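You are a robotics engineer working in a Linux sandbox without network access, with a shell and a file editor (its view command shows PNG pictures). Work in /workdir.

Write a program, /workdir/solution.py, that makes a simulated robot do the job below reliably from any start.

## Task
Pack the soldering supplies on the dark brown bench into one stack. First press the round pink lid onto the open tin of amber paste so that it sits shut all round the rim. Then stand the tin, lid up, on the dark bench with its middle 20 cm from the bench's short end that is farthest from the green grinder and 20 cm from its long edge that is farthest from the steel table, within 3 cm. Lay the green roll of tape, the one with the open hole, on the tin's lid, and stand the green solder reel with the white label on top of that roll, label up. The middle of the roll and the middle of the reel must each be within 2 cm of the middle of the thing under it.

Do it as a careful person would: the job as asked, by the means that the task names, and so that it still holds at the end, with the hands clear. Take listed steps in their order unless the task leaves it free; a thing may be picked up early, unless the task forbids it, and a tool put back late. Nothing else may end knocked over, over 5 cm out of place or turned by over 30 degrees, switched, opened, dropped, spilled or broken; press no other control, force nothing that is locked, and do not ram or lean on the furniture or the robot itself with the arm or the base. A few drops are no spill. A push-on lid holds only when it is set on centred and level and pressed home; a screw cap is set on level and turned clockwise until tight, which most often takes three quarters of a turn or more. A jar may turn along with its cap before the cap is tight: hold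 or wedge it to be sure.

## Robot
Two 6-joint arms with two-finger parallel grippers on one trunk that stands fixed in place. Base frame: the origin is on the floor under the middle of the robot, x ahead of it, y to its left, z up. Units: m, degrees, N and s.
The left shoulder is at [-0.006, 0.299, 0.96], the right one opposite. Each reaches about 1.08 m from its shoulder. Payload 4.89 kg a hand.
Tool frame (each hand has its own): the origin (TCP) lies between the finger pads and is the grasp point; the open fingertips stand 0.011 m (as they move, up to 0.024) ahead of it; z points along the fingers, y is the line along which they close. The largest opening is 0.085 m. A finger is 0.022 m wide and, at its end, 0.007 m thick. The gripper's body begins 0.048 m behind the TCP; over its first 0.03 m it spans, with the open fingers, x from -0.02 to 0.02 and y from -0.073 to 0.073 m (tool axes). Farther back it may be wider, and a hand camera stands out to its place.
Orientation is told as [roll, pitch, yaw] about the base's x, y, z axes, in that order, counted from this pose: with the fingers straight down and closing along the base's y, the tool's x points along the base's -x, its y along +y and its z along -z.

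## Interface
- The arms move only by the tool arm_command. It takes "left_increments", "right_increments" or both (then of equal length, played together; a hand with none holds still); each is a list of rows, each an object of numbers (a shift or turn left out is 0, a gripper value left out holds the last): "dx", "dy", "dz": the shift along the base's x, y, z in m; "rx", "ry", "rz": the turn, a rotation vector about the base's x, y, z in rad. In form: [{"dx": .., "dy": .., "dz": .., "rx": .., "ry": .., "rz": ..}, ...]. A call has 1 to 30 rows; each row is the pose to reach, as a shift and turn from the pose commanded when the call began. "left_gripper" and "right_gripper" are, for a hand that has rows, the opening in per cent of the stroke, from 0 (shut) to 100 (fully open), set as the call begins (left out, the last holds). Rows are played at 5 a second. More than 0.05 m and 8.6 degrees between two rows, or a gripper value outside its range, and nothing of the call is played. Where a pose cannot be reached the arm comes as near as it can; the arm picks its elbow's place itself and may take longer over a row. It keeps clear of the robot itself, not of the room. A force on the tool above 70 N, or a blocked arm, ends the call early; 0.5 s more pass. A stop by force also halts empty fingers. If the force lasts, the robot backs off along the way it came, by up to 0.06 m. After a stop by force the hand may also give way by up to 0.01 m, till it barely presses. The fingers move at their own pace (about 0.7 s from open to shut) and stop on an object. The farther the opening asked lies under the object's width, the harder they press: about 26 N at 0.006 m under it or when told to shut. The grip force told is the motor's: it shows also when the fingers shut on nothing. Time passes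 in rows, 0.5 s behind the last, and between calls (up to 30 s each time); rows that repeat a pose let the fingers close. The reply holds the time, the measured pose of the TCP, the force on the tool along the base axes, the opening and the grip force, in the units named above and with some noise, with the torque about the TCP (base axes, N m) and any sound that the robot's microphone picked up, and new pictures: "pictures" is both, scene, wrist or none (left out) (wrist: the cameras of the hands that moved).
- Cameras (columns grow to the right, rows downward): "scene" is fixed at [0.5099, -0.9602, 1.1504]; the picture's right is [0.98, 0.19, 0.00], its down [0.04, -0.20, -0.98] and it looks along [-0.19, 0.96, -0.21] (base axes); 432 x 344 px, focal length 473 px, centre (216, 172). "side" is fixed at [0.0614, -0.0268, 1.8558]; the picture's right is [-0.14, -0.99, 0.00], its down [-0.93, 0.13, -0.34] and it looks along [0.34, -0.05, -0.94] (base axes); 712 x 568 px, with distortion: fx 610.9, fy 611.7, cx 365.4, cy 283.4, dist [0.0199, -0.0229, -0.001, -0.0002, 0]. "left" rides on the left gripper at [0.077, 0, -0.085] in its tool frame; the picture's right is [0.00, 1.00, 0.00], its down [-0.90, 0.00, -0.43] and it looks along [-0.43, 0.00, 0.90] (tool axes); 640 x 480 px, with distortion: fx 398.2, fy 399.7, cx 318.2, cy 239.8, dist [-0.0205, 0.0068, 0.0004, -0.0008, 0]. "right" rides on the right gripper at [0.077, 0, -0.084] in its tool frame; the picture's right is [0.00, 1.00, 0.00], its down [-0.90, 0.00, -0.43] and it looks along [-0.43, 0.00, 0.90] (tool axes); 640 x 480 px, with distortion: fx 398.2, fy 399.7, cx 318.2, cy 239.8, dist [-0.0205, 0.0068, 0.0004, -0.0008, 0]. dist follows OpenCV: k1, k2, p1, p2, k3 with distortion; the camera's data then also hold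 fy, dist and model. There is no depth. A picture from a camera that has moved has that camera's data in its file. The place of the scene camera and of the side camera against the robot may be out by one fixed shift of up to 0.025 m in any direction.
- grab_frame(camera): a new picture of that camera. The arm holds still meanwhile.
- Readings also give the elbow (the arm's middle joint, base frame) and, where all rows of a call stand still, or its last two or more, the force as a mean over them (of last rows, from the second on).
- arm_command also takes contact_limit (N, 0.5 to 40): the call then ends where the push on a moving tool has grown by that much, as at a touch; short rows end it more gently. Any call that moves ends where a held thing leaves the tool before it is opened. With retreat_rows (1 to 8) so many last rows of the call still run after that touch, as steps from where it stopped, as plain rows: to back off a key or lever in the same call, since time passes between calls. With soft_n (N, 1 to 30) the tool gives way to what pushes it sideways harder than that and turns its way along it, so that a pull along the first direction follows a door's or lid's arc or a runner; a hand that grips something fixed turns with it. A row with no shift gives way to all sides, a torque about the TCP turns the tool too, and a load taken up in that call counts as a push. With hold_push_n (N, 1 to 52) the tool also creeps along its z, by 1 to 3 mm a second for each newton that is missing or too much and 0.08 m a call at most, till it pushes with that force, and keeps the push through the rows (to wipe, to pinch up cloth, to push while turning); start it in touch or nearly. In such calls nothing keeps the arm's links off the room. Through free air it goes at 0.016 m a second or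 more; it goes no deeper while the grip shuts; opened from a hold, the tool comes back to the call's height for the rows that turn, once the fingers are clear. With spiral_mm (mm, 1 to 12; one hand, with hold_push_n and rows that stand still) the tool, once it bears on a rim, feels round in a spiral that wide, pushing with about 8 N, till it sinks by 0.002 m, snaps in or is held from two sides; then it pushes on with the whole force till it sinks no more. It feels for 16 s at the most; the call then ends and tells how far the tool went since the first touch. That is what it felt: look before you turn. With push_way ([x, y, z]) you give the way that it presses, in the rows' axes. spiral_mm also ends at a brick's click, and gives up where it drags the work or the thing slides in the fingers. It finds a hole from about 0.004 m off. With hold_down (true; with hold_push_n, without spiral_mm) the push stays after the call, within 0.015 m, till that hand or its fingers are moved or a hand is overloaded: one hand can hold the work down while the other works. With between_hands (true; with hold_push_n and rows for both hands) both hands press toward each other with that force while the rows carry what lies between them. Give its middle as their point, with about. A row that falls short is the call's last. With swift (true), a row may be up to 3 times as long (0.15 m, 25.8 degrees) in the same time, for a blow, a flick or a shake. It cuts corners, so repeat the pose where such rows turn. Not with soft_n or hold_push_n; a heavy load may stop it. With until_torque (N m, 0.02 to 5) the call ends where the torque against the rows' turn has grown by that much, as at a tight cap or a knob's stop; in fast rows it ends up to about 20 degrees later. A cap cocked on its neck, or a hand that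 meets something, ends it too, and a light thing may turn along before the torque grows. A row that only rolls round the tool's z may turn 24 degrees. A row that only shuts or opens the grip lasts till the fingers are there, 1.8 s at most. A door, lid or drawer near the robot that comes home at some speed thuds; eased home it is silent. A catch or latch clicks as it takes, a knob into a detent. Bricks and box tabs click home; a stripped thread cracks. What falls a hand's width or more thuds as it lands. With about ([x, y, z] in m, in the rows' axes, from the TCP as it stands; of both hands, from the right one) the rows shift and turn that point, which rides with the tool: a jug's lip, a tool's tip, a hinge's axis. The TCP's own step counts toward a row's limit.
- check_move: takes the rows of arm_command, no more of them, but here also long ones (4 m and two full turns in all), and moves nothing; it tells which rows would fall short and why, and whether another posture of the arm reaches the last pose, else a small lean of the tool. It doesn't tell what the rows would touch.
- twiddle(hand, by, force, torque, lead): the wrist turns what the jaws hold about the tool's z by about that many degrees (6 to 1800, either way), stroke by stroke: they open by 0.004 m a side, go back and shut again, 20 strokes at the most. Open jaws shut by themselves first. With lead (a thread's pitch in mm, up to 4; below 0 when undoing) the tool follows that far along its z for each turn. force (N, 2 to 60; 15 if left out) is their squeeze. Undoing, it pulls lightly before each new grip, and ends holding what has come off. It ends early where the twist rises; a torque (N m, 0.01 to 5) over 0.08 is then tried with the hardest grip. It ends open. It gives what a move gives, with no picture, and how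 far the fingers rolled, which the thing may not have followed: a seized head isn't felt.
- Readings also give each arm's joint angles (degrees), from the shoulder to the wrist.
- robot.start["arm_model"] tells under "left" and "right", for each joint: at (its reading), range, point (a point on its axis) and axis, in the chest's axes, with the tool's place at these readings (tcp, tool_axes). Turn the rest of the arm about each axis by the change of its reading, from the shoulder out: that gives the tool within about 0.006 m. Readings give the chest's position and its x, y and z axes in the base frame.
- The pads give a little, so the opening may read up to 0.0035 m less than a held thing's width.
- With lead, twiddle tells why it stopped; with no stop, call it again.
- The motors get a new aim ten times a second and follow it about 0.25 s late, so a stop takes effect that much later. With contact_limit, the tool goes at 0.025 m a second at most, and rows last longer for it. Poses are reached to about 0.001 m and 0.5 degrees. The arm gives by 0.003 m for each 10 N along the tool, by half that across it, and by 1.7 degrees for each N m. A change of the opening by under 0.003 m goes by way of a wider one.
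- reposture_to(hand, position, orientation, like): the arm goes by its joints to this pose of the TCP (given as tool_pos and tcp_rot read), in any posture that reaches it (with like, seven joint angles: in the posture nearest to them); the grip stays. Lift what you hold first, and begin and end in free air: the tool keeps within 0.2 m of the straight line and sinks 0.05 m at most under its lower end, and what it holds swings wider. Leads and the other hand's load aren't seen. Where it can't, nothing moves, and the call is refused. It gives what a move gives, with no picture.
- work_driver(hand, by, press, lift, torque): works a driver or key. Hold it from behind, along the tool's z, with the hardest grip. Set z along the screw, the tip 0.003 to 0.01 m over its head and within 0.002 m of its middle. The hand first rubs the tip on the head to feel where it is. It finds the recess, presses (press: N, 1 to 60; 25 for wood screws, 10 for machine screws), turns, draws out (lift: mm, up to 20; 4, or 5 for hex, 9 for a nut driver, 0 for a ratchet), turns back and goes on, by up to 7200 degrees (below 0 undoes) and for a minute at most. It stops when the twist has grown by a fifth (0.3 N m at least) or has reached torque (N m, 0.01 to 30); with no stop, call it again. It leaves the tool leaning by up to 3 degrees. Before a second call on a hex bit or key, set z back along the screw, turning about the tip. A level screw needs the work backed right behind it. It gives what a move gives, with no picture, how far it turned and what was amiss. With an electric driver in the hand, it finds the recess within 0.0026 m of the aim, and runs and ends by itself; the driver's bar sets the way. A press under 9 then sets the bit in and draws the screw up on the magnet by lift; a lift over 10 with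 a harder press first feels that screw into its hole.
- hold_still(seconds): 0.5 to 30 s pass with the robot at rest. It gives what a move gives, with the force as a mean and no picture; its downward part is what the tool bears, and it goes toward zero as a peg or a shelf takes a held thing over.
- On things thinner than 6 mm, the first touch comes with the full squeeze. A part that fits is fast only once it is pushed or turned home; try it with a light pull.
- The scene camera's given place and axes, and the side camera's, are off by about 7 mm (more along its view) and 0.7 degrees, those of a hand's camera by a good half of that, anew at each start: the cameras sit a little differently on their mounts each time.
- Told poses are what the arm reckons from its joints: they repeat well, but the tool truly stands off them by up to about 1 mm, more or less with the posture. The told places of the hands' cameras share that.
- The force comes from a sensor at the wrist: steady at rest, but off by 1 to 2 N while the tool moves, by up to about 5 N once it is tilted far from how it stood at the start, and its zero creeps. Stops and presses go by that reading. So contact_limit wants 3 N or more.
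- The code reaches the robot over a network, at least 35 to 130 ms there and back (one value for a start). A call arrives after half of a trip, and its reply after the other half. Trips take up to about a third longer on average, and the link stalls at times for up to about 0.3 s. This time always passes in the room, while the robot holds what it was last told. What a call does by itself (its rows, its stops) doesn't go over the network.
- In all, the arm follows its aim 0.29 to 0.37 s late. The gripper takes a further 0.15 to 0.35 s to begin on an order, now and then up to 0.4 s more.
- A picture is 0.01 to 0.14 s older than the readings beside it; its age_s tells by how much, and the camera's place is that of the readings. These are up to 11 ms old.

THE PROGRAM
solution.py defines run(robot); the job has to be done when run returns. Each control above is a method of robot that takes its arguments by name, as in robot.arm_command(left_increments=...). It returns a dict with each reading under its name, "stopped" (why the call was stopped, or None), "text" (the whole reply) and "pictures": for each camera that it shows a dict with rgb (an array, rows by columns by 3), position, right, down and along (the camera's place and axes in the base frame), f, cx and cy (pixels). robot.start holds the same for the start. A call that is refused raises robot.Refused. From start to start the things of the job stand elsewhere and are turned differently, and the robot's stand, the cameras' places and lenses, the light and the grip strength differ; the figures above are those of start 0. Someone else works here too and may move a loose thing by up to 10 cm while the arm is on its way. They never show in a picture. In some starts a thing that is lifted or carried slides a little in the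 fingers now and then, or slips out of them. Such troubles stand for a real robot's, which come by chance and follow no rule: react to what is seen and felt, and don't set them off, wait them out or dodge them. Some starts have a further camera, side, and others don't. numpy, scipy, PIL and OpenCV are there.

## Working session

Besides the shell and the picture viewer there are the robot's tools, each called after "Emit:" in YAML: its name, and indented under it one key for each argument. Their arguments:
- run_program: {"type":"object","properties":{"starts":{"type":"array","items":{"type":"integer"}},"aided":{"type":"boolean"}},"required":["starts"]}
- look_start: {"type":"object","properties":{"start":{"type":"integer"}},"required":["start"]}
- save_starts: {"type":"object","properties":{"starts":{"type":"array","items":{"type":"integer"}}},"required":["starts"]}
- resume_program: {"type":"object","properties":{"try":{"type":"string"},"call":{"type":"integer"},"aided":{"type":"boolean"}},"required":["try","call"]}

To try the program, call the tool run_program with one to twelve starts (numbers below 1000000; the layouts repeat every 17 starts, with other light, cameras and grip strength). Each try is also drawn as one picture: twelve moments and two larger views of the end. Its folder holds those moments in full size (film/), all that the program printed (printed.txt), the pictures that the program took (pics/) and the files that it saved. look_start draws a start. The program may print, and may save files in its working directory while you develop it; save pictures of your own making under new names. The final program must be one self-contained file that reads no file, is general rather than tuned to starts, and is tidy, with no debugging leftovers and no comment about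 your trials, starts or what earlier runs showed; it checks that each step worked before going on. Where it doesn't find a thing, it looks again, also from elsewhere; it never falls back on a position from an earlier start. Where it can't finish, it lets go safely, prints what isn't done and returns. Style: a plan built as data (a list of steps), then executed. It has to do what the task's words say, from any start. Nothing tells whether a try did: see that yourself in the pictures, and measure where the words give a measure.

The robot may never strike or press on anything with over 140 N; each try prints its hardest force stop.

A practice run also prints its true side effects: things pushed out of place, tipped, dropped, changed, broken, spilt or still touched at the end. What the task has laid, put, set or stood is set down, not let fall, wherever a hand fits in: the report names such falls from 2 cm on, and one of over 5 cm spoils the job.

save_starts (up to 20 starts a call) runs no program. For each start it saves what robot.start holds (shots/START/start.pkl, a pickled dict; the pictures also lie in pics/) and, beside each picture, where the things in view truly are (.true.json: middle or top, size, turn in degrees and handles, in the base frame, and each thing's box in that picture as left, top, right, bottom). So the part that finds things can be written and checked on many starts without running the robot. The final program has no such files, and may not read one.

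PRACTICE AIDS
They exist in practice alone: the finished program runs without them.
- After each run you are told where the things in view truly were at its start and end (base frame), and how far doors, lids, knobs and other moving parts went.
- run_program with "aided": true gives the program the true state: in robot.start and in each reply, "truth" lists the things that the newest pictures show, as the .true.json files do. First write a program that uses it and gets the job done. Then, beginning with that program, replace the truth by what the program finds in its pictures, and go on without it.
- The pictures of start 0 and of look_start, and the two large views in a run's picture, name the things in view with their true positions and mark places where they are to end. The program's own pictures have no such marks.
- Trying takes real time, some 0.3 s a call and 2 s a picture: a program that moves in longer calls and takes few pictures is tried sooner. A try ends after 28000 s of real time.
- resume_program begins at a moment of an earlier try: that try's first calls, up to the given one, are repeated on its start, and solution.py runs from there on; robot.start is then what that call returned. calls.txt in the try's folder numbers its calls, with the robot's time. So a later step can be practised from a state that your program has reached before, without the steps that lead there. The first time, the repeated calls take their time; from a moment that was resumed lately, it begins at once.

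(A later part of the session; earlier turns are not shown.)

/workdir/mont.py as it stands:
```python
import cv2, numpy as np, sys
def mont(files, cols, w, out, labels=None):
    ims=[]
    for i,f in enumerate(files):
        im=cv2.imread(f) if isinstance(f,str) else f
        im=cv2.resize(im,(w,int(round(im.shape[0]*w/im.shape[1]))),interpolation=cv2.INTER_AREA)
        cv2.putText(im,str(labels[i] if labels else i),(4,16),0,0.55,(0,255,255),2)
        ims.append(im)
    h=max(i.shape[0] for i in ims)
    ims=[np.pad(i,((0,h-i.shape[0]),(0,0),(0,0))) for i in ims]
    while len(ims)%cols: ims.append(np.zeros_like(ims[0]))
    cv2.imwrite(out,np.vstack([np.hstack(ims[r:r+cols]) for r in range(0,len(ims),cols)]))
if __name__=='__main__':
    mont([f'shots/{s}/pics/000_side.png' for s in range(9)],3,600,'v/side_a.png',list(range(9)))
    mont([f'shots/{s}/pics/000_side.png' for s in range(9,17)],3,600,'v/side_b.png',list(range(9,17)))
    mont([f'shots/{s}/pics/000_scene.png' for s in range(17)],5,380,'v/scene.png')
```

View /workdir/v/side_a.png

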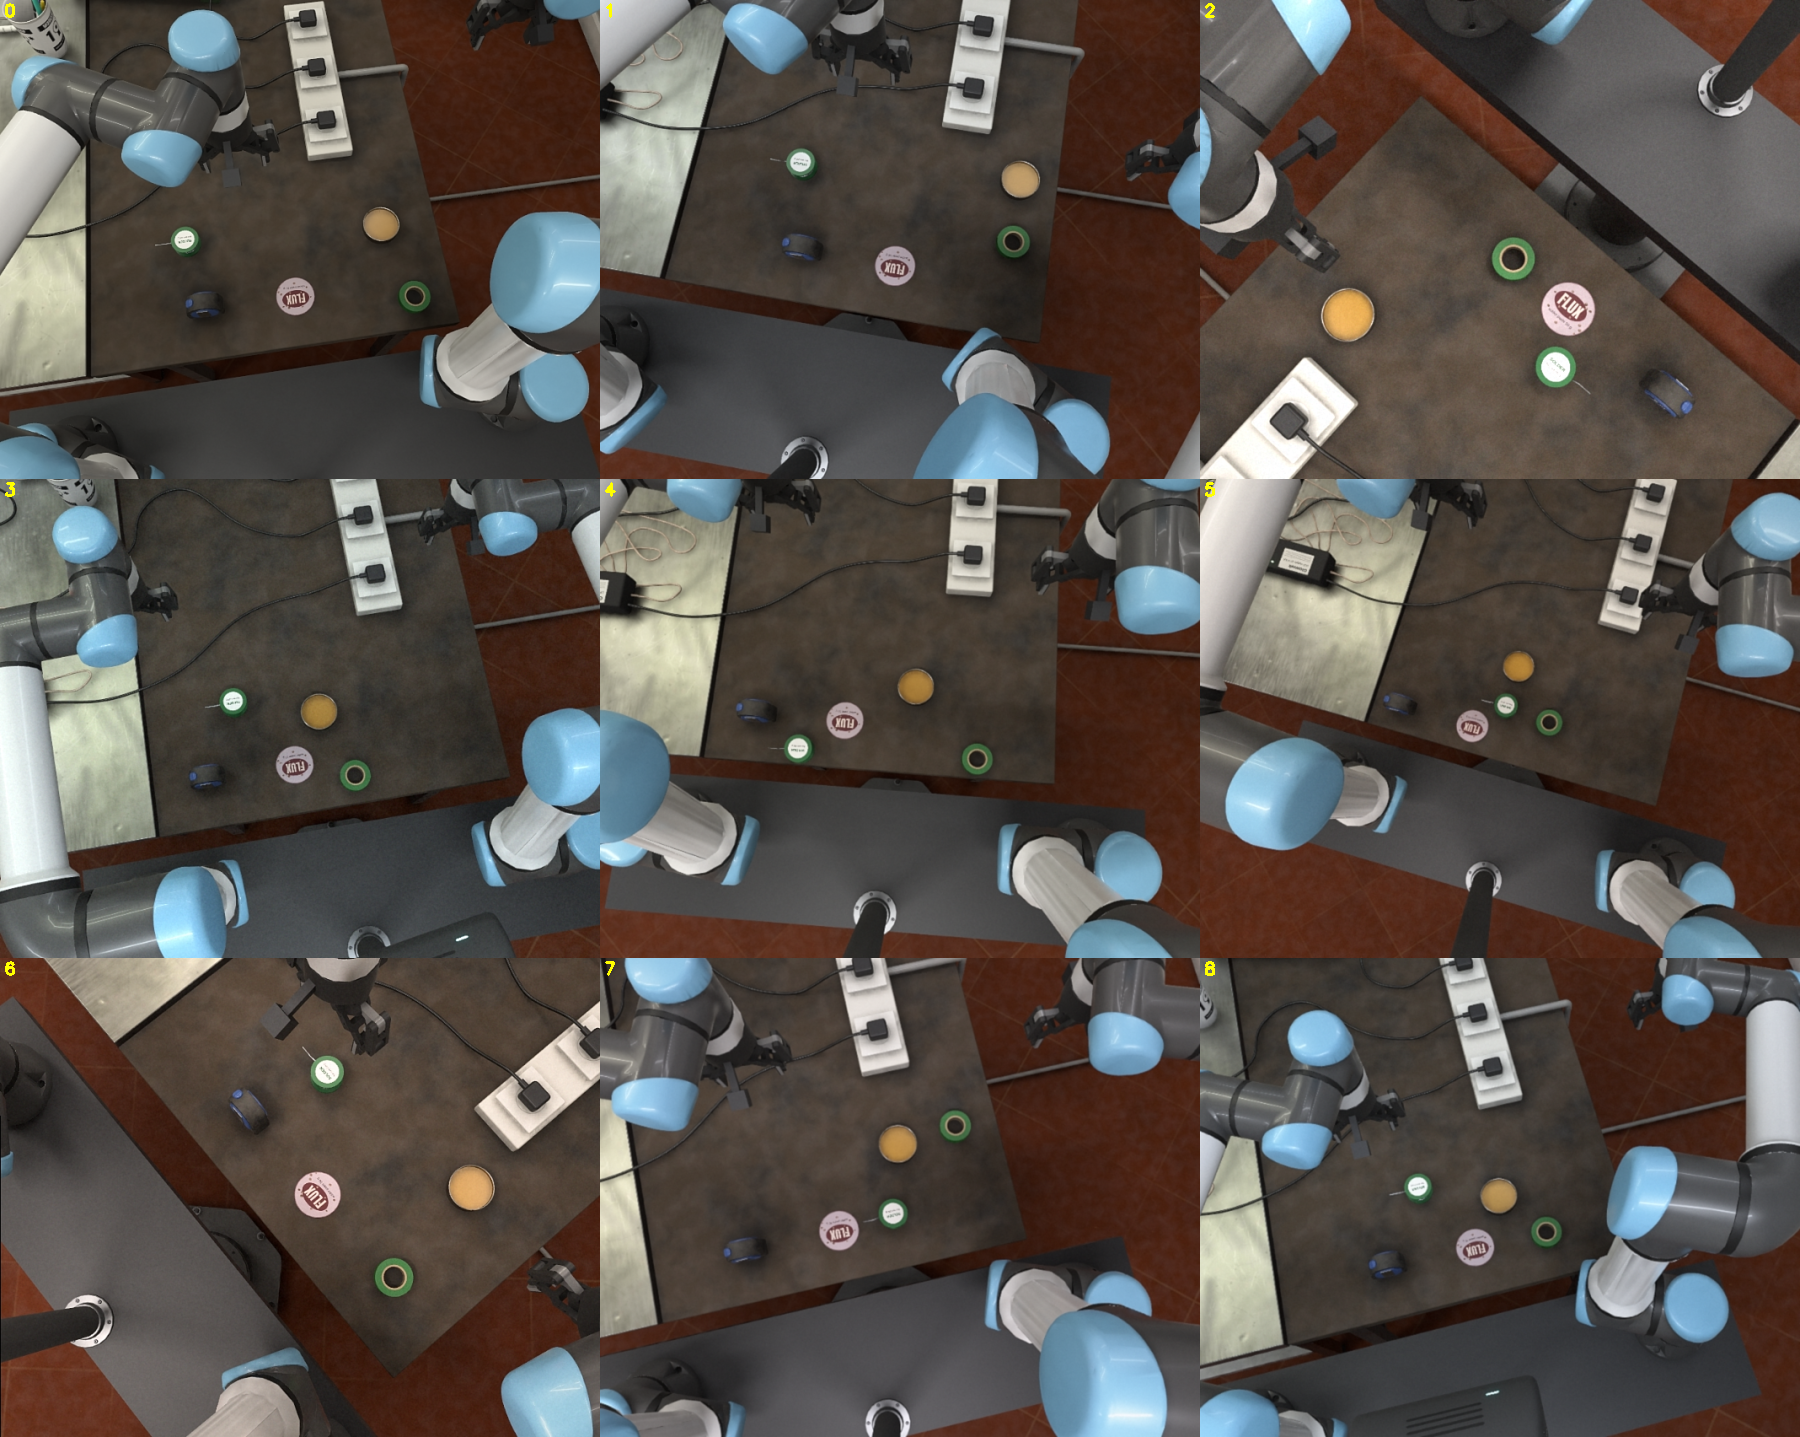

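View /workdir/v/side_b.png

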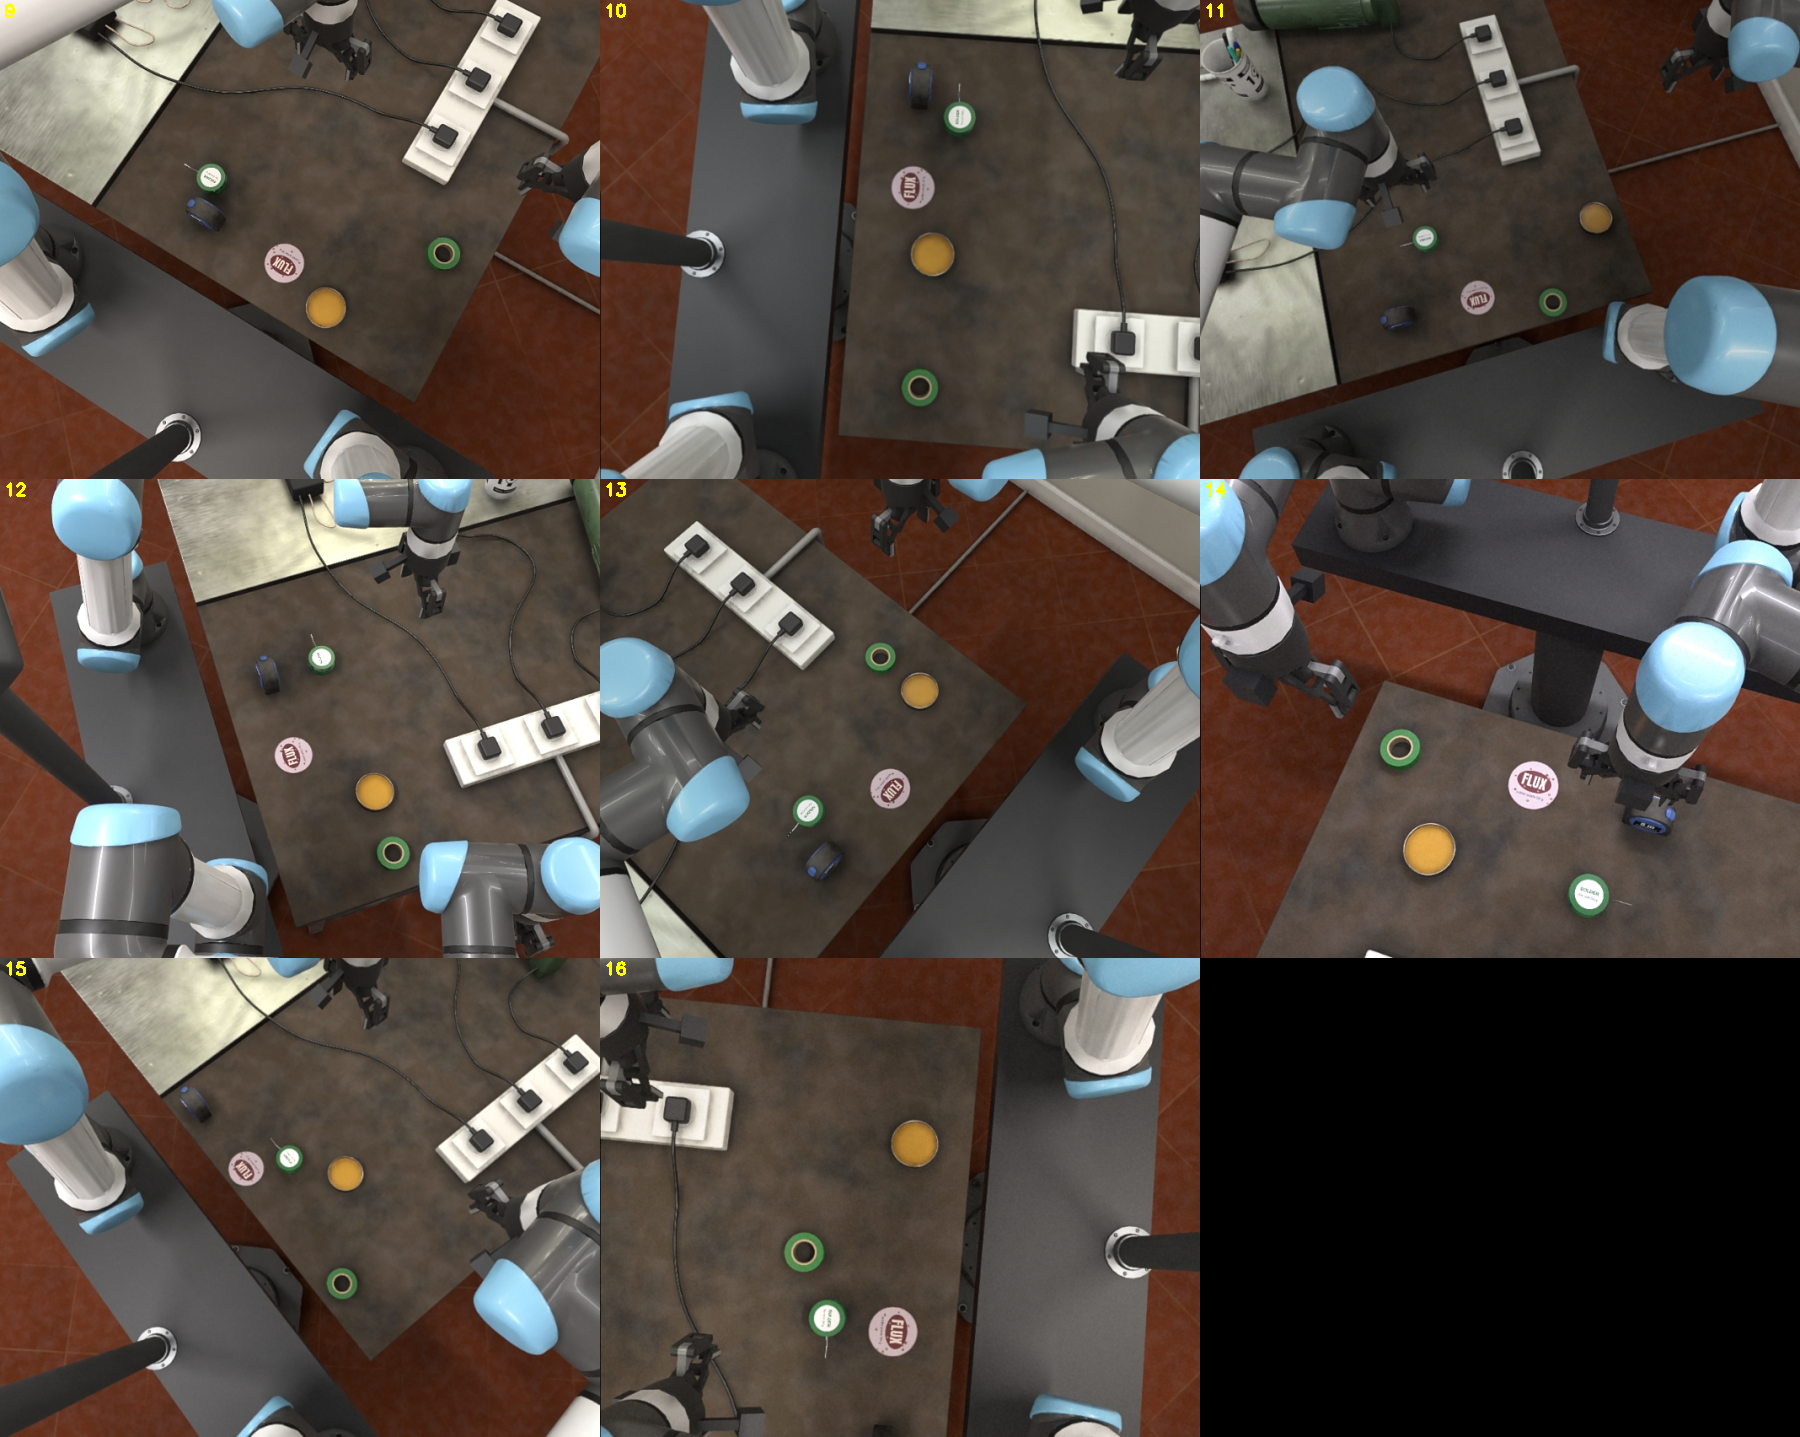

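View /workdir/v/scene.png

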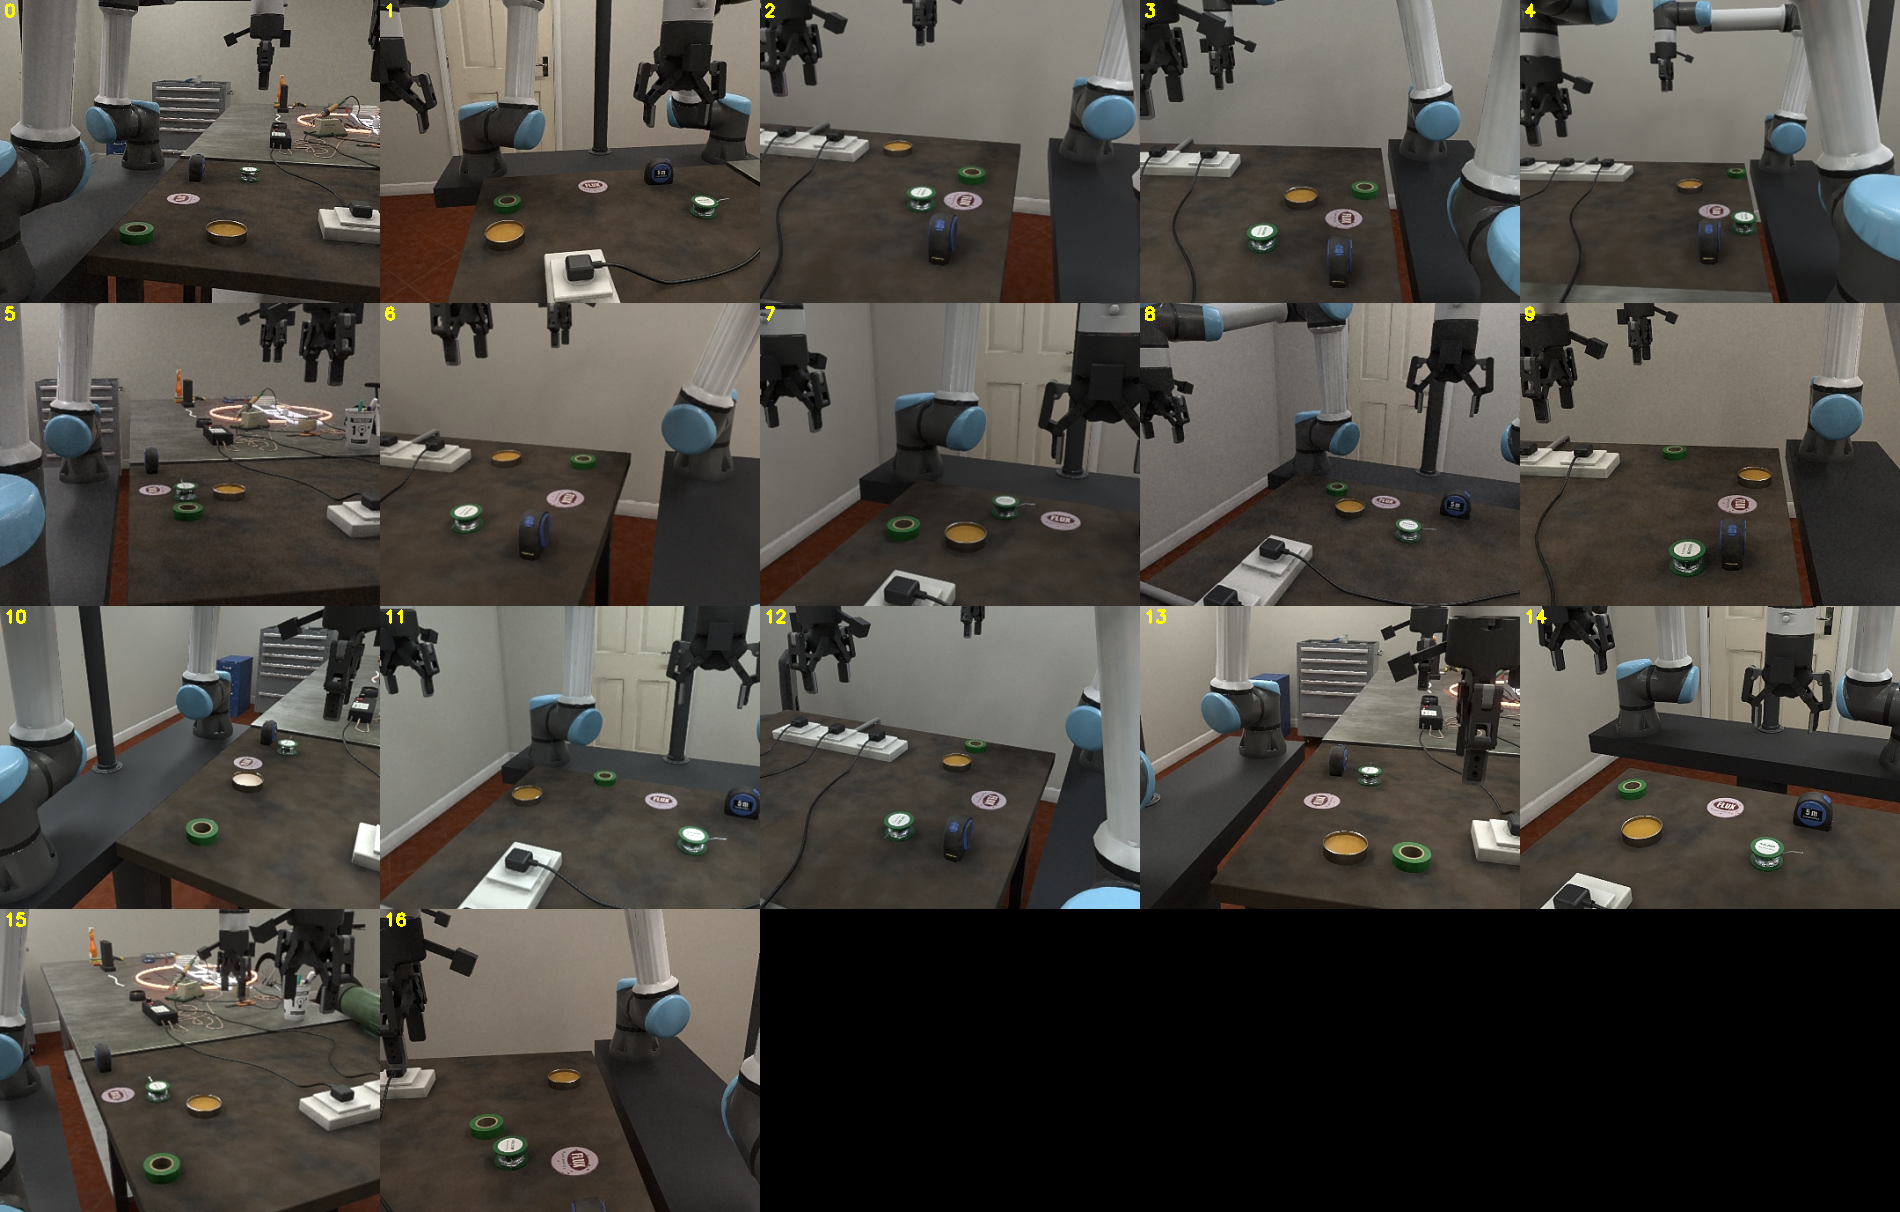

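```bash
cd /workdir; python3 -c "
from mont import *
import json
mont([f'shots/{s}/pics/000_{c}.png' for s in (1,2,5,9,14,16) for c in ('right','left')],4,480,'v/wr.png',[f'{s}{c}' for s in (1,2,5,9,14,16) for c in 'RL'])
ims=[]
for s in (13,14,16,9):
    T={t['name']:t for t in json.load(open(f'shots/{s}/pics/000_scene.true.json'))['things']}
    im=cv2.imread(f'shots/{s}/pics/000_scene.png')
    for n in ('flux tin','flux tin lid','insulating tape','solder reel'):
        b=T[n]['box']; cx,cy=(b[0]+b[2])//2,(b[1]+b[3])//2
        ims.append(cv2.resize(cv2.getRectSubPix(im,(80,56),(cx,cy)),None,fx=5,fy=5,interpolation=cv2.INTER_CUBIC))
mont(ims,4,400,'v/zoom.png')
import pickle
for s in range(17):
    d=pickle.load(open(f'shots/{s}/start.pkl','rb'))
    for c in ('right','left'):
        p=d['pictures'][c]; print(s,c,p['rgb'].shape,p['f'],p.get('fy'),p['cx'],p['cy'],p.get('dist'),np.round(p['position']-d[c+'_tool_pos'],4),p['along'])
"
```

```text
0 right (480, 640, 3) 398.2 399.7 318.2 239.8 [-0.0205  0.0068  0.0004 -0.0008  0.    ] [-0.0763 -0.0007  0.0849] [ 4.293e-01 -3.000e-04 -9.032e-01]
0 left (480, 640, 3) 398.2 399.7 318.2 239.8 [-0.0205  0.0068  0.0004 -0.0008  0.    ] [-0.0762 -0.0002  0.0844] [ 4.294e-01  1.000e-04 -9.031e-01]
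1 right (480, 640, 3) 398.2 399.7 318.2 239.8 [-0.0205  0.0068  0.0004 -0.0008  0.    ] [-0.0765 -0.0006  0.085 ] [ 0.4313 -0.0012 -0.9022]
1 left (480, 640, 3) 398.2 399.7 318.2 239.8 [-0.0205  0.0068  0.0004 -0.0008  0.    ] [-0.0763  0.0001  0.0842] [ 4.296e-01 -8.000e-04 -9.030e-01]
2 right (480, 640, 3) 398.2 399.7 318.2 239.8 [-0.0205  0.0068  0.0004 -0.0008  0.    ] [-0.0776 -0.0009  0.0851] [ 4.293e-01 -9.000e-04 -9.032e-01]
2 left (480, 640, 3) 398.2 399.7 318.2 239.8 [-0.0205  0.0068  0.0004 -0.0008  0.    ] [-0.0767 -0.0006  0.0843] [ 0.43   -0.0013 -0.9028]
3 right (480, 640, 3) 398.2 399.7 318.2 239.8 [-0.0205  0.0068  0.0004 -0.0008  0.    ] [-0.0763 -0.0001  0.0849] [ 0.4315 -0.     -0.9022]
3 left (480, 640, 3) 398.2 399.7 318.2 239.8 [-0.0205  0.0068  0.0004 -0.0008  0.    ] [-0.0765  0.0002  0.0844] [ 4.325e-01 -7.000e-04 -9.017e-01]
4 right (480, 640, 3) 398.2 399.7 318.2 239.8 [-0.0205  0.0068  0.0004 -0.0008  0.    ] [-0.0766  0.0011  0.0851] [ 4.285e-01 -1.000e-04 -9.035e-01]
4 left (480, 640, 3) 398.2 399.7 318.2 239.8 [-0.0205  0.0068  0.0004 -0.0008  0.    ] [-0.0774  0.0006  0.0845] [ 4.297e-01  8.000e-04 -9.029e-01]
5 right (480, 640, 3) 398.2 399.7 318.2 239.8 [-0.0205  0.0068  0.0004 -0.0008  0.    ] [-0.0763  0.0005  0.0846] [ 0.4295  0.0015 -0.903 ]
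5 left (480, 640, 3) 398.2 399.7 318.2 239.8 [-0.0205  0.0068  0.0004 -0.0008  0.    ] [-0.0768  0.0005  0.0843] [ 4.300e-01  1.000e-04 -9.029e-01]
6 right (480, 640, 3) 398.2 399.7 318.2 239.8 [-0.0205  0.0068  0.0004 -0.0008  0.    ] [-0.0772  0.0007  0.0848] [ 0.4287 -0.0017 -0.9034]
6 left (480, 640, 3) 398.2 399.7 318.2 239.8 [-0.0205  0.0068  0.0004 -0.0008  0.    ] [-0.077   0.      0.0846] [ 0.4262 -0.0022 -0.9047]
7 right (480, 640, 3) 398.2 399.7 318.2 239.8 [-0.0205  0.0068  0.0004 -0.0008  0.    ] [-0.0771 -0.0012  0.0852] [ 0.429   0.0012 -0.9034]
7 left (480, 640, 3) 398.2 399.7 318.2 239.8 [-0.0205  0.0068  0.0004 -0.0008  0.    ] [-0.0766 -0.0004  0.0842] [ 0.4312 -0.0012 -0.9022]
8 right (480, 640, 3) 398.2 399.7 318.2 239.8 [-0.0205  0.0068  0.0004 -0.0008  0.    ] [-0.0764 -0.0008  0.0849] [ 4.304e-01  5.000e-04 -9.026e-01]
8 left (480, 640, 3) 398.2 399.7 318.2 239.8 [-0.0205  0.0068  0.0004 -0.0008  0.    ] [-0.0762  0.0001  0.0843] [ 4.304e-01  6.000e-04 -9.027e-01]
9 right (480, 640, 3) 398.2 399.7 318.2 239.8 [-0.0205  0.0068  0.0004 -0.0008  0.    ] [-0.0776 -0.0001  0.0848] [ 0.4308 -0.0012 -0.9025]
9 left (480, 640, 3) 398.2 399.7 318.2 239.8 [-0.0205  0.0068  0.0004 -0.0008  0.    ] [-0.0772 -0.0004  0.0844] [ 0.4306 -0.002  -0.9025]
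10 right (480, 640, 3) 398.2 399.7 318.2 239.8 [-0.0205  0.0068  0.0004 -0.0008  0.    ] [-0.0772  0.0002  0.0843] [ 4.324e-01  3.000e-04 -9.017e-01]
10 left (480, 640, 3) 398.2 399.7 318.2 239.8 [-0.0205  0.0068  0.0004 -0.0008  0.    ] [-0.0769  0.0002  0.0845] [ 4.297e-01  9.000e-04 -9.029e-01]
11 right (480, 640, 3) 398.2 399.7 318.2 239.8 [-0.0205  0.0068  0.0004 -0.0008  0.    ] [-0.0779 -0.0009  0.085 ] [ 4.335e-01  1.000e-04 -9.012e-01]
11 left (480, 640, 3) 398.2 399.7 318.2 239.8 [-0.0205  0.0068  0.0004 -0.0008  0.    ] [-0.0768 -0.0004  0.0844] [ 0.4321  0.0011 -0.9019]
12 right (480, 640, 3) 398.2 399.7 318.2 239.8 [-0.0205  0.0068  0.0004 -0.0008  0.    ] [-0.0778  0.0004  0.085 ] [ 0.4291  0.001  -0.9033]
12 left (480, 640, 3) 398.2 399.7 318.2 239.8 [-0.0205  0.0068  0.0004 -0.0008  0.    ] [-0.0774 -0.0005  0.0845] [ 0.4302  0.0014 -0.9027]
13 right (480, 640, 3) 398.2 399.7 318.2 239.8 [-0.0205  0.0068  0.0004 -0.0008  0.    ] [-0.0771  0.001   0.0848] [ 4.302e-01 -7.000e-04 -9.028e-01]
13 left (480, 640, 3) 398.2 399.7 318.2 239.8 [-0.0205  0.0068  0.0004 -0.0008  0.    ] [-0.0772  0.0001  0.0844] [ 4.294e-01 -5.000e-04 -9.031e-01]
14 right (480, 640, 3) 398.2 399.7 318.2 239.8 [-0.0205  0.0068  0.0004 -0.0008  0.    ] [-0.0773  0.0004  0.0848] [ 4.298e-01  9.000e-04 -9.029e-01]
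14 left (480, 640, 3) 398.2 399.7 318.2 239.8 [-0.0205  0.0068  0.0004 -0.0008  0.    ] [-0.0771 -0.0001  0.0846] [ 0.4294  0.0014 -0.9031]
15 right (480, 640, 3) 398.2 399.7 318.2 239.8 [-0.0205  0.0068  0.0004 -0.0008  0.    ] [-0.0777  0.      0.0851] [ 0.43    0.0015 -0.9029]
15 left (480, 640, 3) 398.2 399.7 318.2 239.8 [-0.0205  0.0068  0.0004 -0.0008  0.    ] [-0.0774  0.      0.0844] [ 4.312e-01  1.000e-04 -9.023e-01]
16 right (480, 640, 3) 398.2 399.7 318.2 239.8 [-0.0205  0.0068  0.0004 -0.0008  0.    ] [-0.0767  0.001   0.0848] [ 0.4296 -0.0014 -0.903 ]
16 left (480, 640, 3) 398.2 399.7 318.2 239.8 [-0.0205  0.0068  0.0004 -0.0008  0.    ] [-0.0769  0.0004  0.0842] [ 0.4304 -0.0011 -0.9026]
```

View /workdir/v/wr.png

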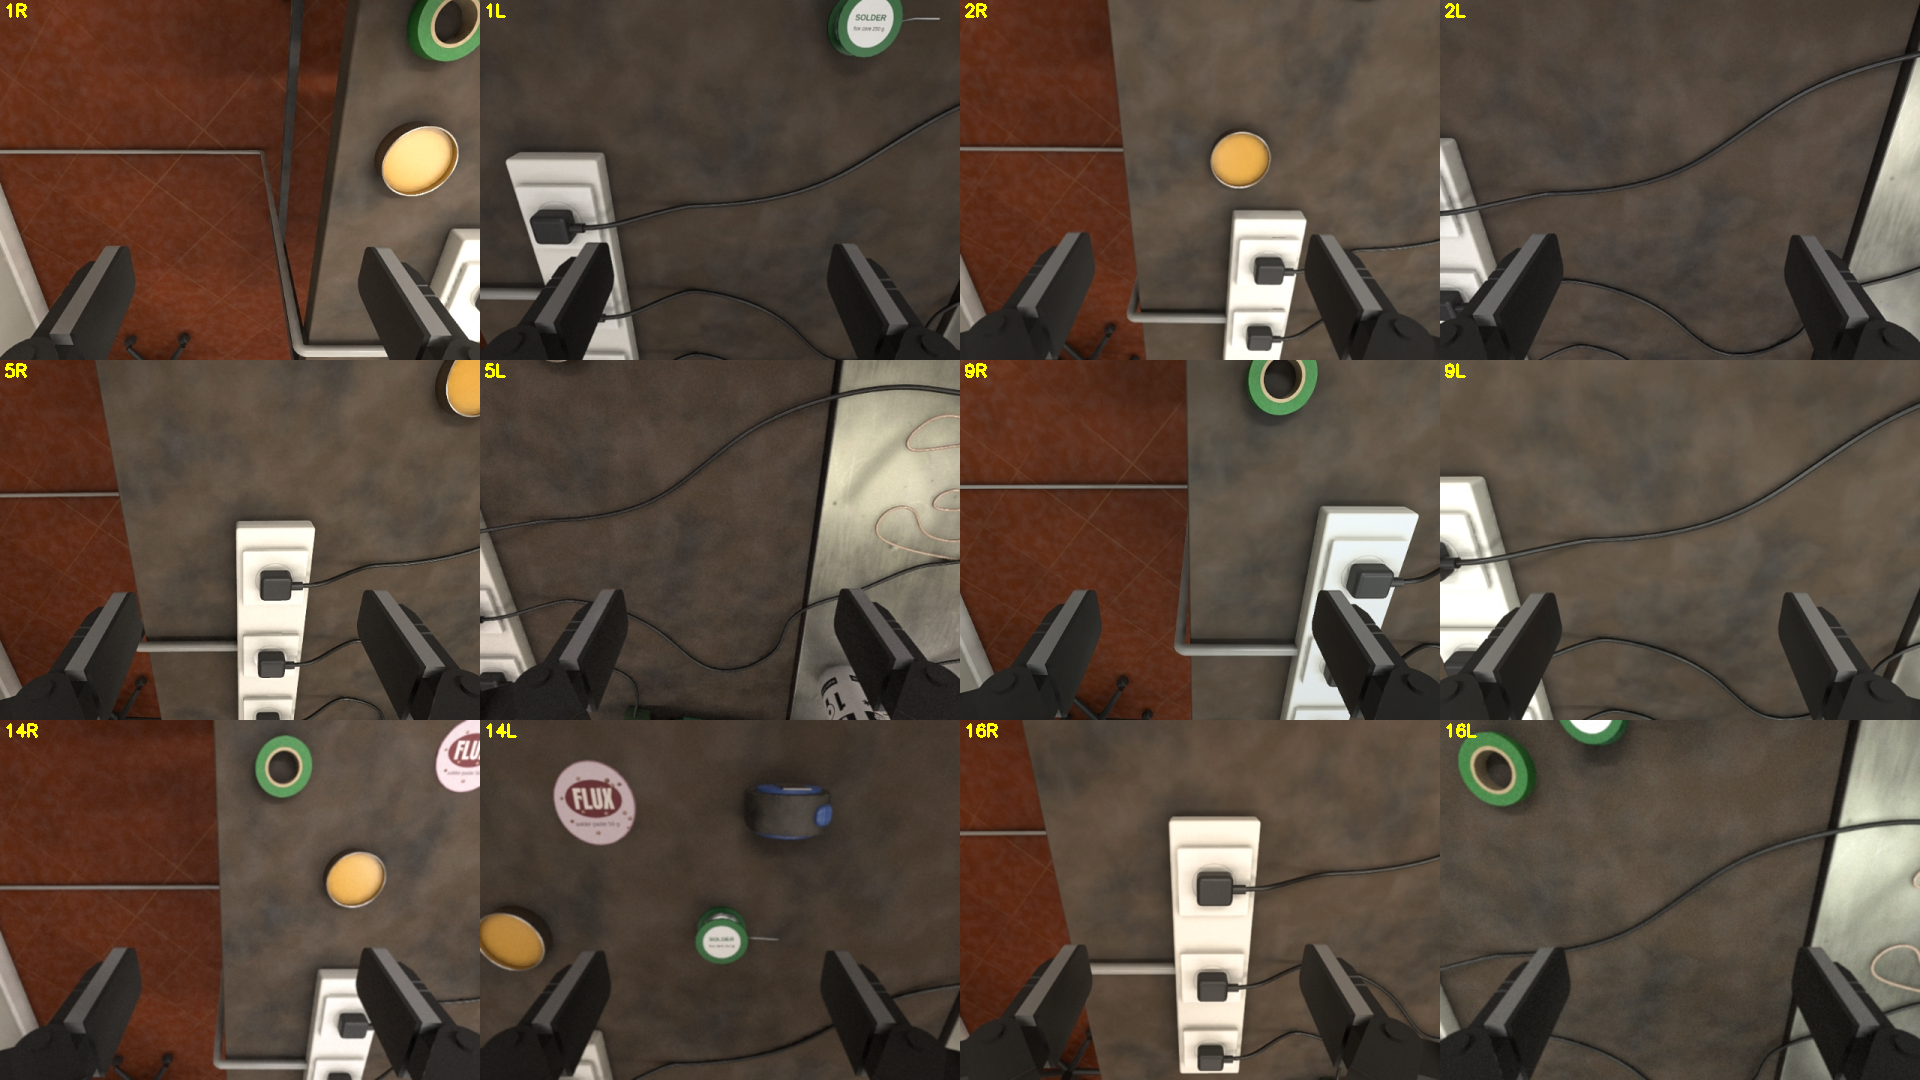

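View /workdir/v/zoom.png

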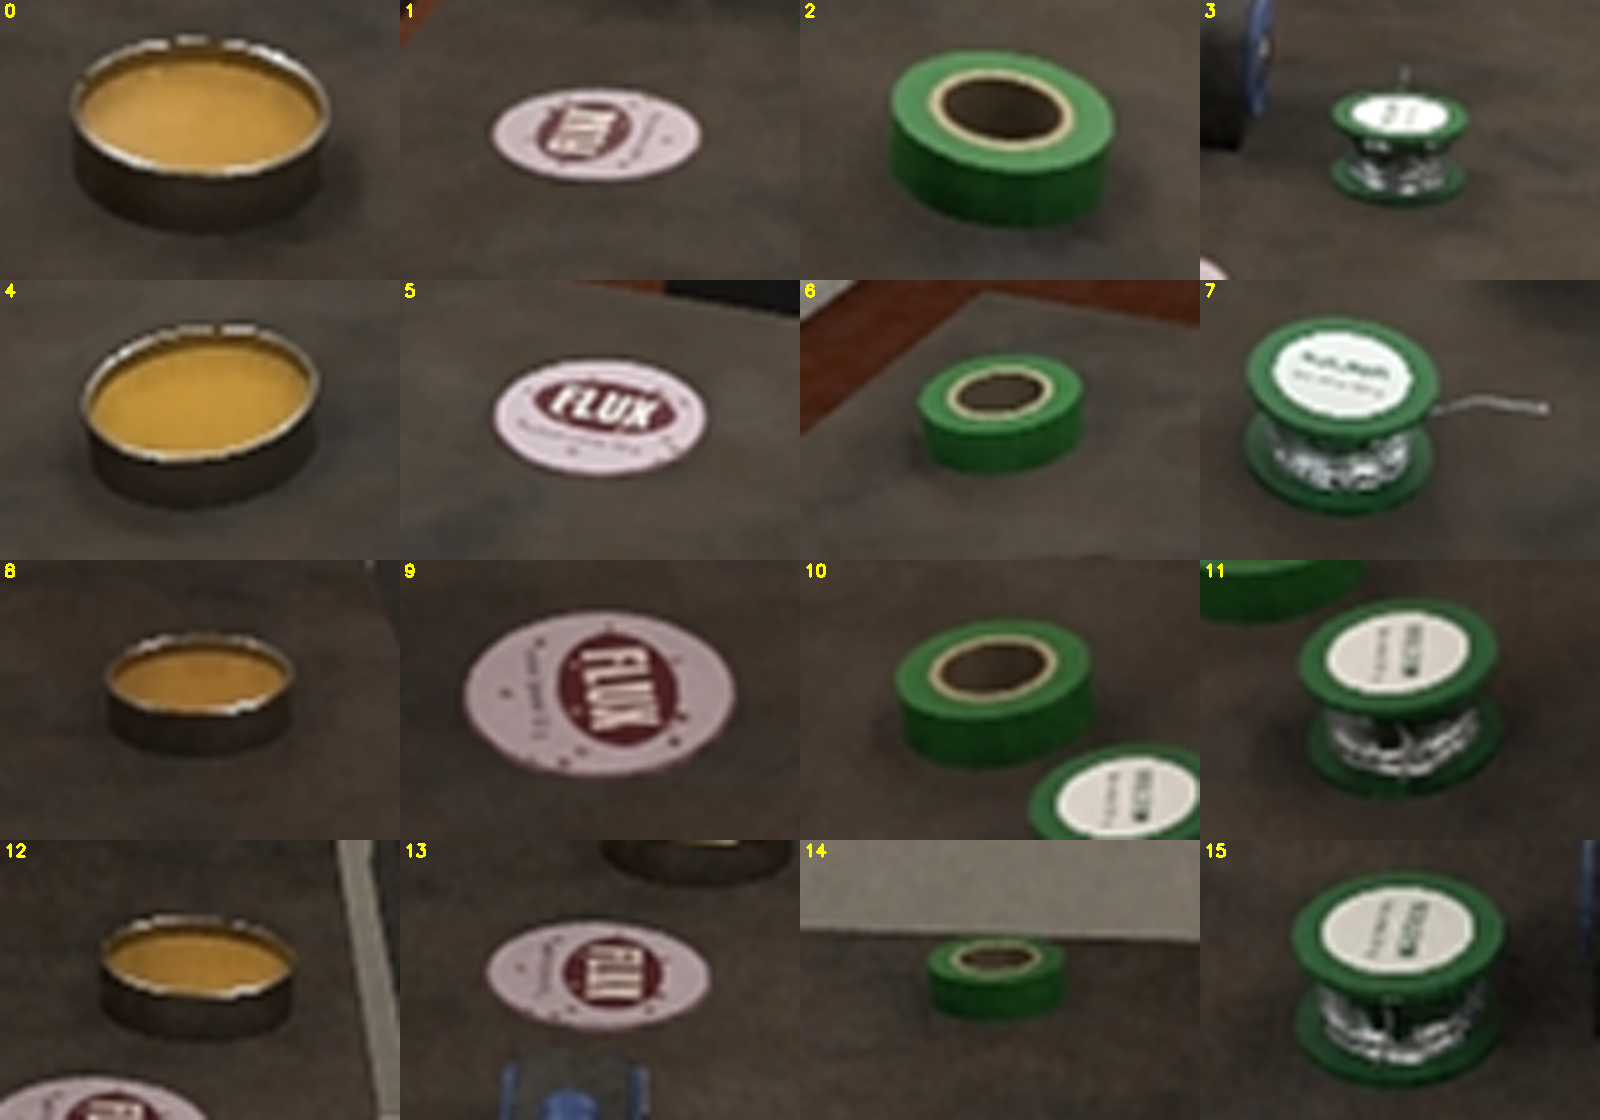

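```bash
cd /workdir; cat > lib0.py <<'E'
import numpy as np, cv2, pickle, math
from scipy.spatial.transform import Rotation as Rot
R0=np.diag([-1.,1,-1])
def ori(yaw=0,pitch=0,roll=0): return Rot.from_euler('z',yaw,degrees=True).as_matrix()@Rot.from_euler('xy',[roll,pitch],degrees=True).as_matrix()@R0
class X:
    def __init__(s,robot):
        s.r=robot; s.last=robot.start; s.truth={}; s.n=0; s.note(robot.start); s.log=[]
    def note(s,rep):
        s.last={**s.last,**rep}
        for t in rep.get('truth') or []: s.truth[t['name']]=t
    def pose(s,h): return np.array(s.last[h+'_tool_pos']), Rot.from_euler('xyz',s.last[h+'_tcp_rot'],degrees=True).as_matrix()@R0
    def show(s,h,tag=''):
        l=s.last; print(tag,'t',l['time'],l[h+'_tool_pos'],l[h+'_tcp_rot'],'F',l[h+'_force'],'M',l[h+'_moment'],'w',l[h+'_grip_width'],'gf',l[h+'_finger_force'],'stop',l['stopped'],[x for x in l['text'].split('\n') if not x.startswith(('left_','right_','time','chest'))])
    def cmd(s,h,rows,grip=None,**k):
        a={h+'_increments':[dict(zip(('dx','dy','dz','rx','ry','rz'),map(float,r))) for r in rows]}
        if grip is not None: a[h+'_gripper']=grip
        rep=s.r.arm_command(**a,**k); s.note(rep); return rep
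    def go(s,h,p,R=None,step=0.04,grip=None,**k):
        while True:
            p0,Ra=s.pose(h); Rb=Ra if R is None else R
            d=np.r_[np.array(p)-p0,Rot.from_matrix(Rb@Ra.T).as_rotvec()]
            n=max(1,math.ceil(max(np.linalg.norm(d[:3])/step,np.linalg.norm(d[3:])/0.13)))
            rep=s.cmd(h,[d*(i+1)/n for i in range(min(n,29))]+[d*min(n,29)/n],grip,**k)
            if n<=29 or rep['stopped']: return rep
    def rel(s,h,d,n=1,grip=None,**k): return s.cmd(h,[np.r_[np.array(d)*(i+1)/n,0,0,0] for i in range(n)],grip,**k)
    def grip(s,h,g): return s.cmd(h,[np.zeros(6)]*3,g)
    def pic(s,c,tag=''):
        rep=s.r.grab_frame(camera=c); s.note(rep)
        s.log.append(dict(tag=tag,cam=c,pic=rep['pictures'][c],state={k:v for k,v in s.last.items() if k not in('pictures','arm_model')},truth=dict(s.truth)))
        return rep['pictures'][c]
    def tr(s,*names):
        for n in names:
            t=s.truth.get(n); print('   truth',n,t and (t['centre'],t['tilt'],t['foot_top_z'],t['yaw']))
    def save(s,name='log.pkl'): pickle.dump(s.log,open(name,'wb'))
E
cat > e1.py <<'E'
def run(robot):
    x=X(robot); h='right'
    x.go('left',[0.45,0.55,1.25],ori(0)); x.show('left','park')
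    print(x.last['text'])
    x.go(h,[0.42,-0.15,1.3],ori(0,25)); x.show(h,'survey'); p=x.pic(h,'survey'); print({k:v for k,v in p.items() if k!='rgb'}); print(list(x.last))
    x.go(h,[0.42,0.1,1.3],ori(0,25)); x.show(h,'survey2'); x.pic(h,'survey2')
    lid=np.array(x.truth['flux tin lid']['centre']); tin=np.array(x.truth['flux tin']['centre'])
    for yaw,z in ((0,1.0),(-80,1.0),(-80,0.92),(80,0.92),(80,1.0),(0,0.92)):
        x.go(h,[lid[0],lid[1],z],ori(yaw)); x.show(h,f'lid {yaw} {z}'); print(x.last[h+'_joint angles']); x.pic(h,f'lid{yaw}_{z}')
    x.go(h,[lid[0],lid[1],0.87],ori(0)); x.go(h,[lid[0],lid[1],0.865],ori(0)); x.show(h,'low'); x.pic(h,'low')
    x.rel(h,[0,0,-0.02],20,contact_limit=4); x.show(h,'touch'); x.pic(h,'touch'); x.tr('flux tin lid')
    x.note(robot.hold_still(seconds=0.5)); x.show(h,'still')
    x.save()
E
cat lib0.py e1.py > solution.py
```

```text
(no output)
```

Emit:
run_program:
  starts: [0]
  aided: true

```text
start 0: the program ran to its end; ended at 35 s after 23 calls; force stops 0; side effects: none; picture: runs/002_start0/film.png
truly, at the start (base frame, m): flux tin middle [0.423, -0.229, 0.85], turned 147.0 degrees; side bench top [0.4, -0.02, 0.84], turned 90.0 degrees; insulating tape middle [0.262, -0.266, 0.849], turned 57.0 degrees; flux tin lid middle [0.3, -0.03, 0.842], turned 90.0 degrees; solder reel middle [0.443, 0.195, 0.856], turned 90.0 degrees; tape measure middle [0.3, 0.15, 0.873], turned 90.0 degrees; power supply cord middle [0.587, 0.227, 0.852]; power supply plug middle [0.67, -0.15, 0.88], turned -180.0 degrees; soldering station plug middle [0.81, -0.15, 0.88], turned 180.0 degrees
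truly, at the end (base frame, m): flux tin middle [0.423, -0.229, 0.85], turned 147.0 degrees; side bench top [0.4, -0.02, 0.84], turned 90.0 degrees; insulating tape middle [0.262, -0.266, 0.849], turned 57.0 degrees; flux tin lid middle [0.3, -0.03, 0.842], turned 90.0 degrees; solder reel middle [0.443, 0.195, 0.856], turned 90.0 degrees; tape measure middle [0.3, 0.15, 0.873], turned 90.0 degrees; power supply cord middle [0.587, 0.227, 0.852]; power supply plug middle [0.67, -0.15, 0.88], turned -180.0 degrees; power supply middle [0.534, 0.685, 0.872], turned 90.0 degrees
: row 7 (row 7: joint 3 at its end (1 is at the shoulder); short by 0.037 m and 0.0 degrees)', "right joints allow a turn about the tool's z of: [140.0, -200.0]"]
lid 0 1.0 t 11.9 [0.3, -0.0305, 1.001] [0.2, 0.0, 0.0] F [0.3, -0.2, 0.3] M [0.03, 0.04, 0.0] w 0.0851 gf 0.0 stop None ["right joints allow a turn about the tool's z of: [130.0, -210.0]"]
[41.2, -3.9, 0.0, 115.1, 111.3, 89.8, 41.3]
lid -80 1.0 t 15.1 [0.2999, -0.0298, 0.9996] [0.1, -0.1, -80.1] F [0.5, -0.2, 0.7] M [0.05, 0.06, 0.01] w 0.0851 gf 0.0 stop None ["right joints allow a turn about the tool's z of: [50.0, -290.0]"]
[41.5, -3.7, 0.0, 115.0, 111.4, 90.1, 121.5]
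lid -80 0.92 t 16.5 [0.2997, -0.0303, 0.9203] [-0.3, 0.0, -80.0] F [0.3, -0.8, 0.7] M [0.13, 0.06, -0.01] w 0.0851 gf 0.0 stop None ["right joints allow a turn about the tool's z of: [50.0, -290.0]"]
[41.3, 2.1, 0.0, 122.4, 124.2, 89.8, 121.3]
lid 80 0.92 t 21.9 [0.3001, -0.0294, 0.9198] [0.1, 0.2, 80.1] F [-0.2, -0.2, 0.4] M [0.04, -0.02, -0.02] w 0.0851 gf 0.0 stop None ["right joints allow a turn about the tool's z of: [210.0, -130.0]"]
[41.4, 2.3, 0.0, 122.3, 124.3, 90.0, -38.6]
lid 80 1.0 t 23.5 [0.3004, -0.0303, 0.9996] [0.0, 0.0, 80.0] F [0.7, -0.6, -0.7] M [0.1, 0.1, -0.03] w 0.0851 gf 0.1 stop None ["right joints allow a turn about the tool's z of: [210.0, -130.0]"]
[41.3, -3.7, 0.0, 115.0, 111.3, 90.0, -38.7]
lid 0 0.92 t 26.7 [0.2998, -0.0304, 0.9209] [-0.1, 0.0, -0.2] F [0.7, -0.7, 0.5] M [0.1, 0.11, 0.01] w 0.0851 gf 0.1 stop None ["right joints allow a turn about the tool's z of: [130.0, -210.0]"]
[41.4, 2.0, 0.0, 122.4, 124.3, 90.0, 41.6]
low t 29.2 [0.3003, -0.03, 0.8651] [-0.2, -0.3, -0.1] F [-0.1, -1.1, 0.4] M [0.14, 0.0, 0.03] w 0.0851 gf 0.2 stop None ["right joints allow a turn about the tool's z of: [130.0, -210.0]"]
touch t 33.4 [0.3, -0.03, 0.8509] [-0.1, -0.2, -0.1] F [-0.2, -0.6, 1.0] M [0.06, -0.03, 0.01] w 0.0851 gf 0.2 stop stopped in row 18 (right hand): the force on the tool changed by as much as was asked; the commanded pose now lies on the row's line, as far along as the tool got ["right joints allow a turn about the tool's z of: [130.0, -210.0]", "stopped in row 18 (right hand): the force on the tool changed by as much as was asked; the commanded pose now lies on the row's line, as far along as the tool got"]
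   truth flux tin lid ([0.3, -0.03, 0.842], 0, [0.84, 0.844], 90.0)
still t 34.5 [0.3, -0.03, 0.8509] [-0.1, -0.2, -0.1] F [0.4, -0.7, 0.8] M [0.06, 0.05, 0.02] w 0.0851 gf 0.3 stop None []
```

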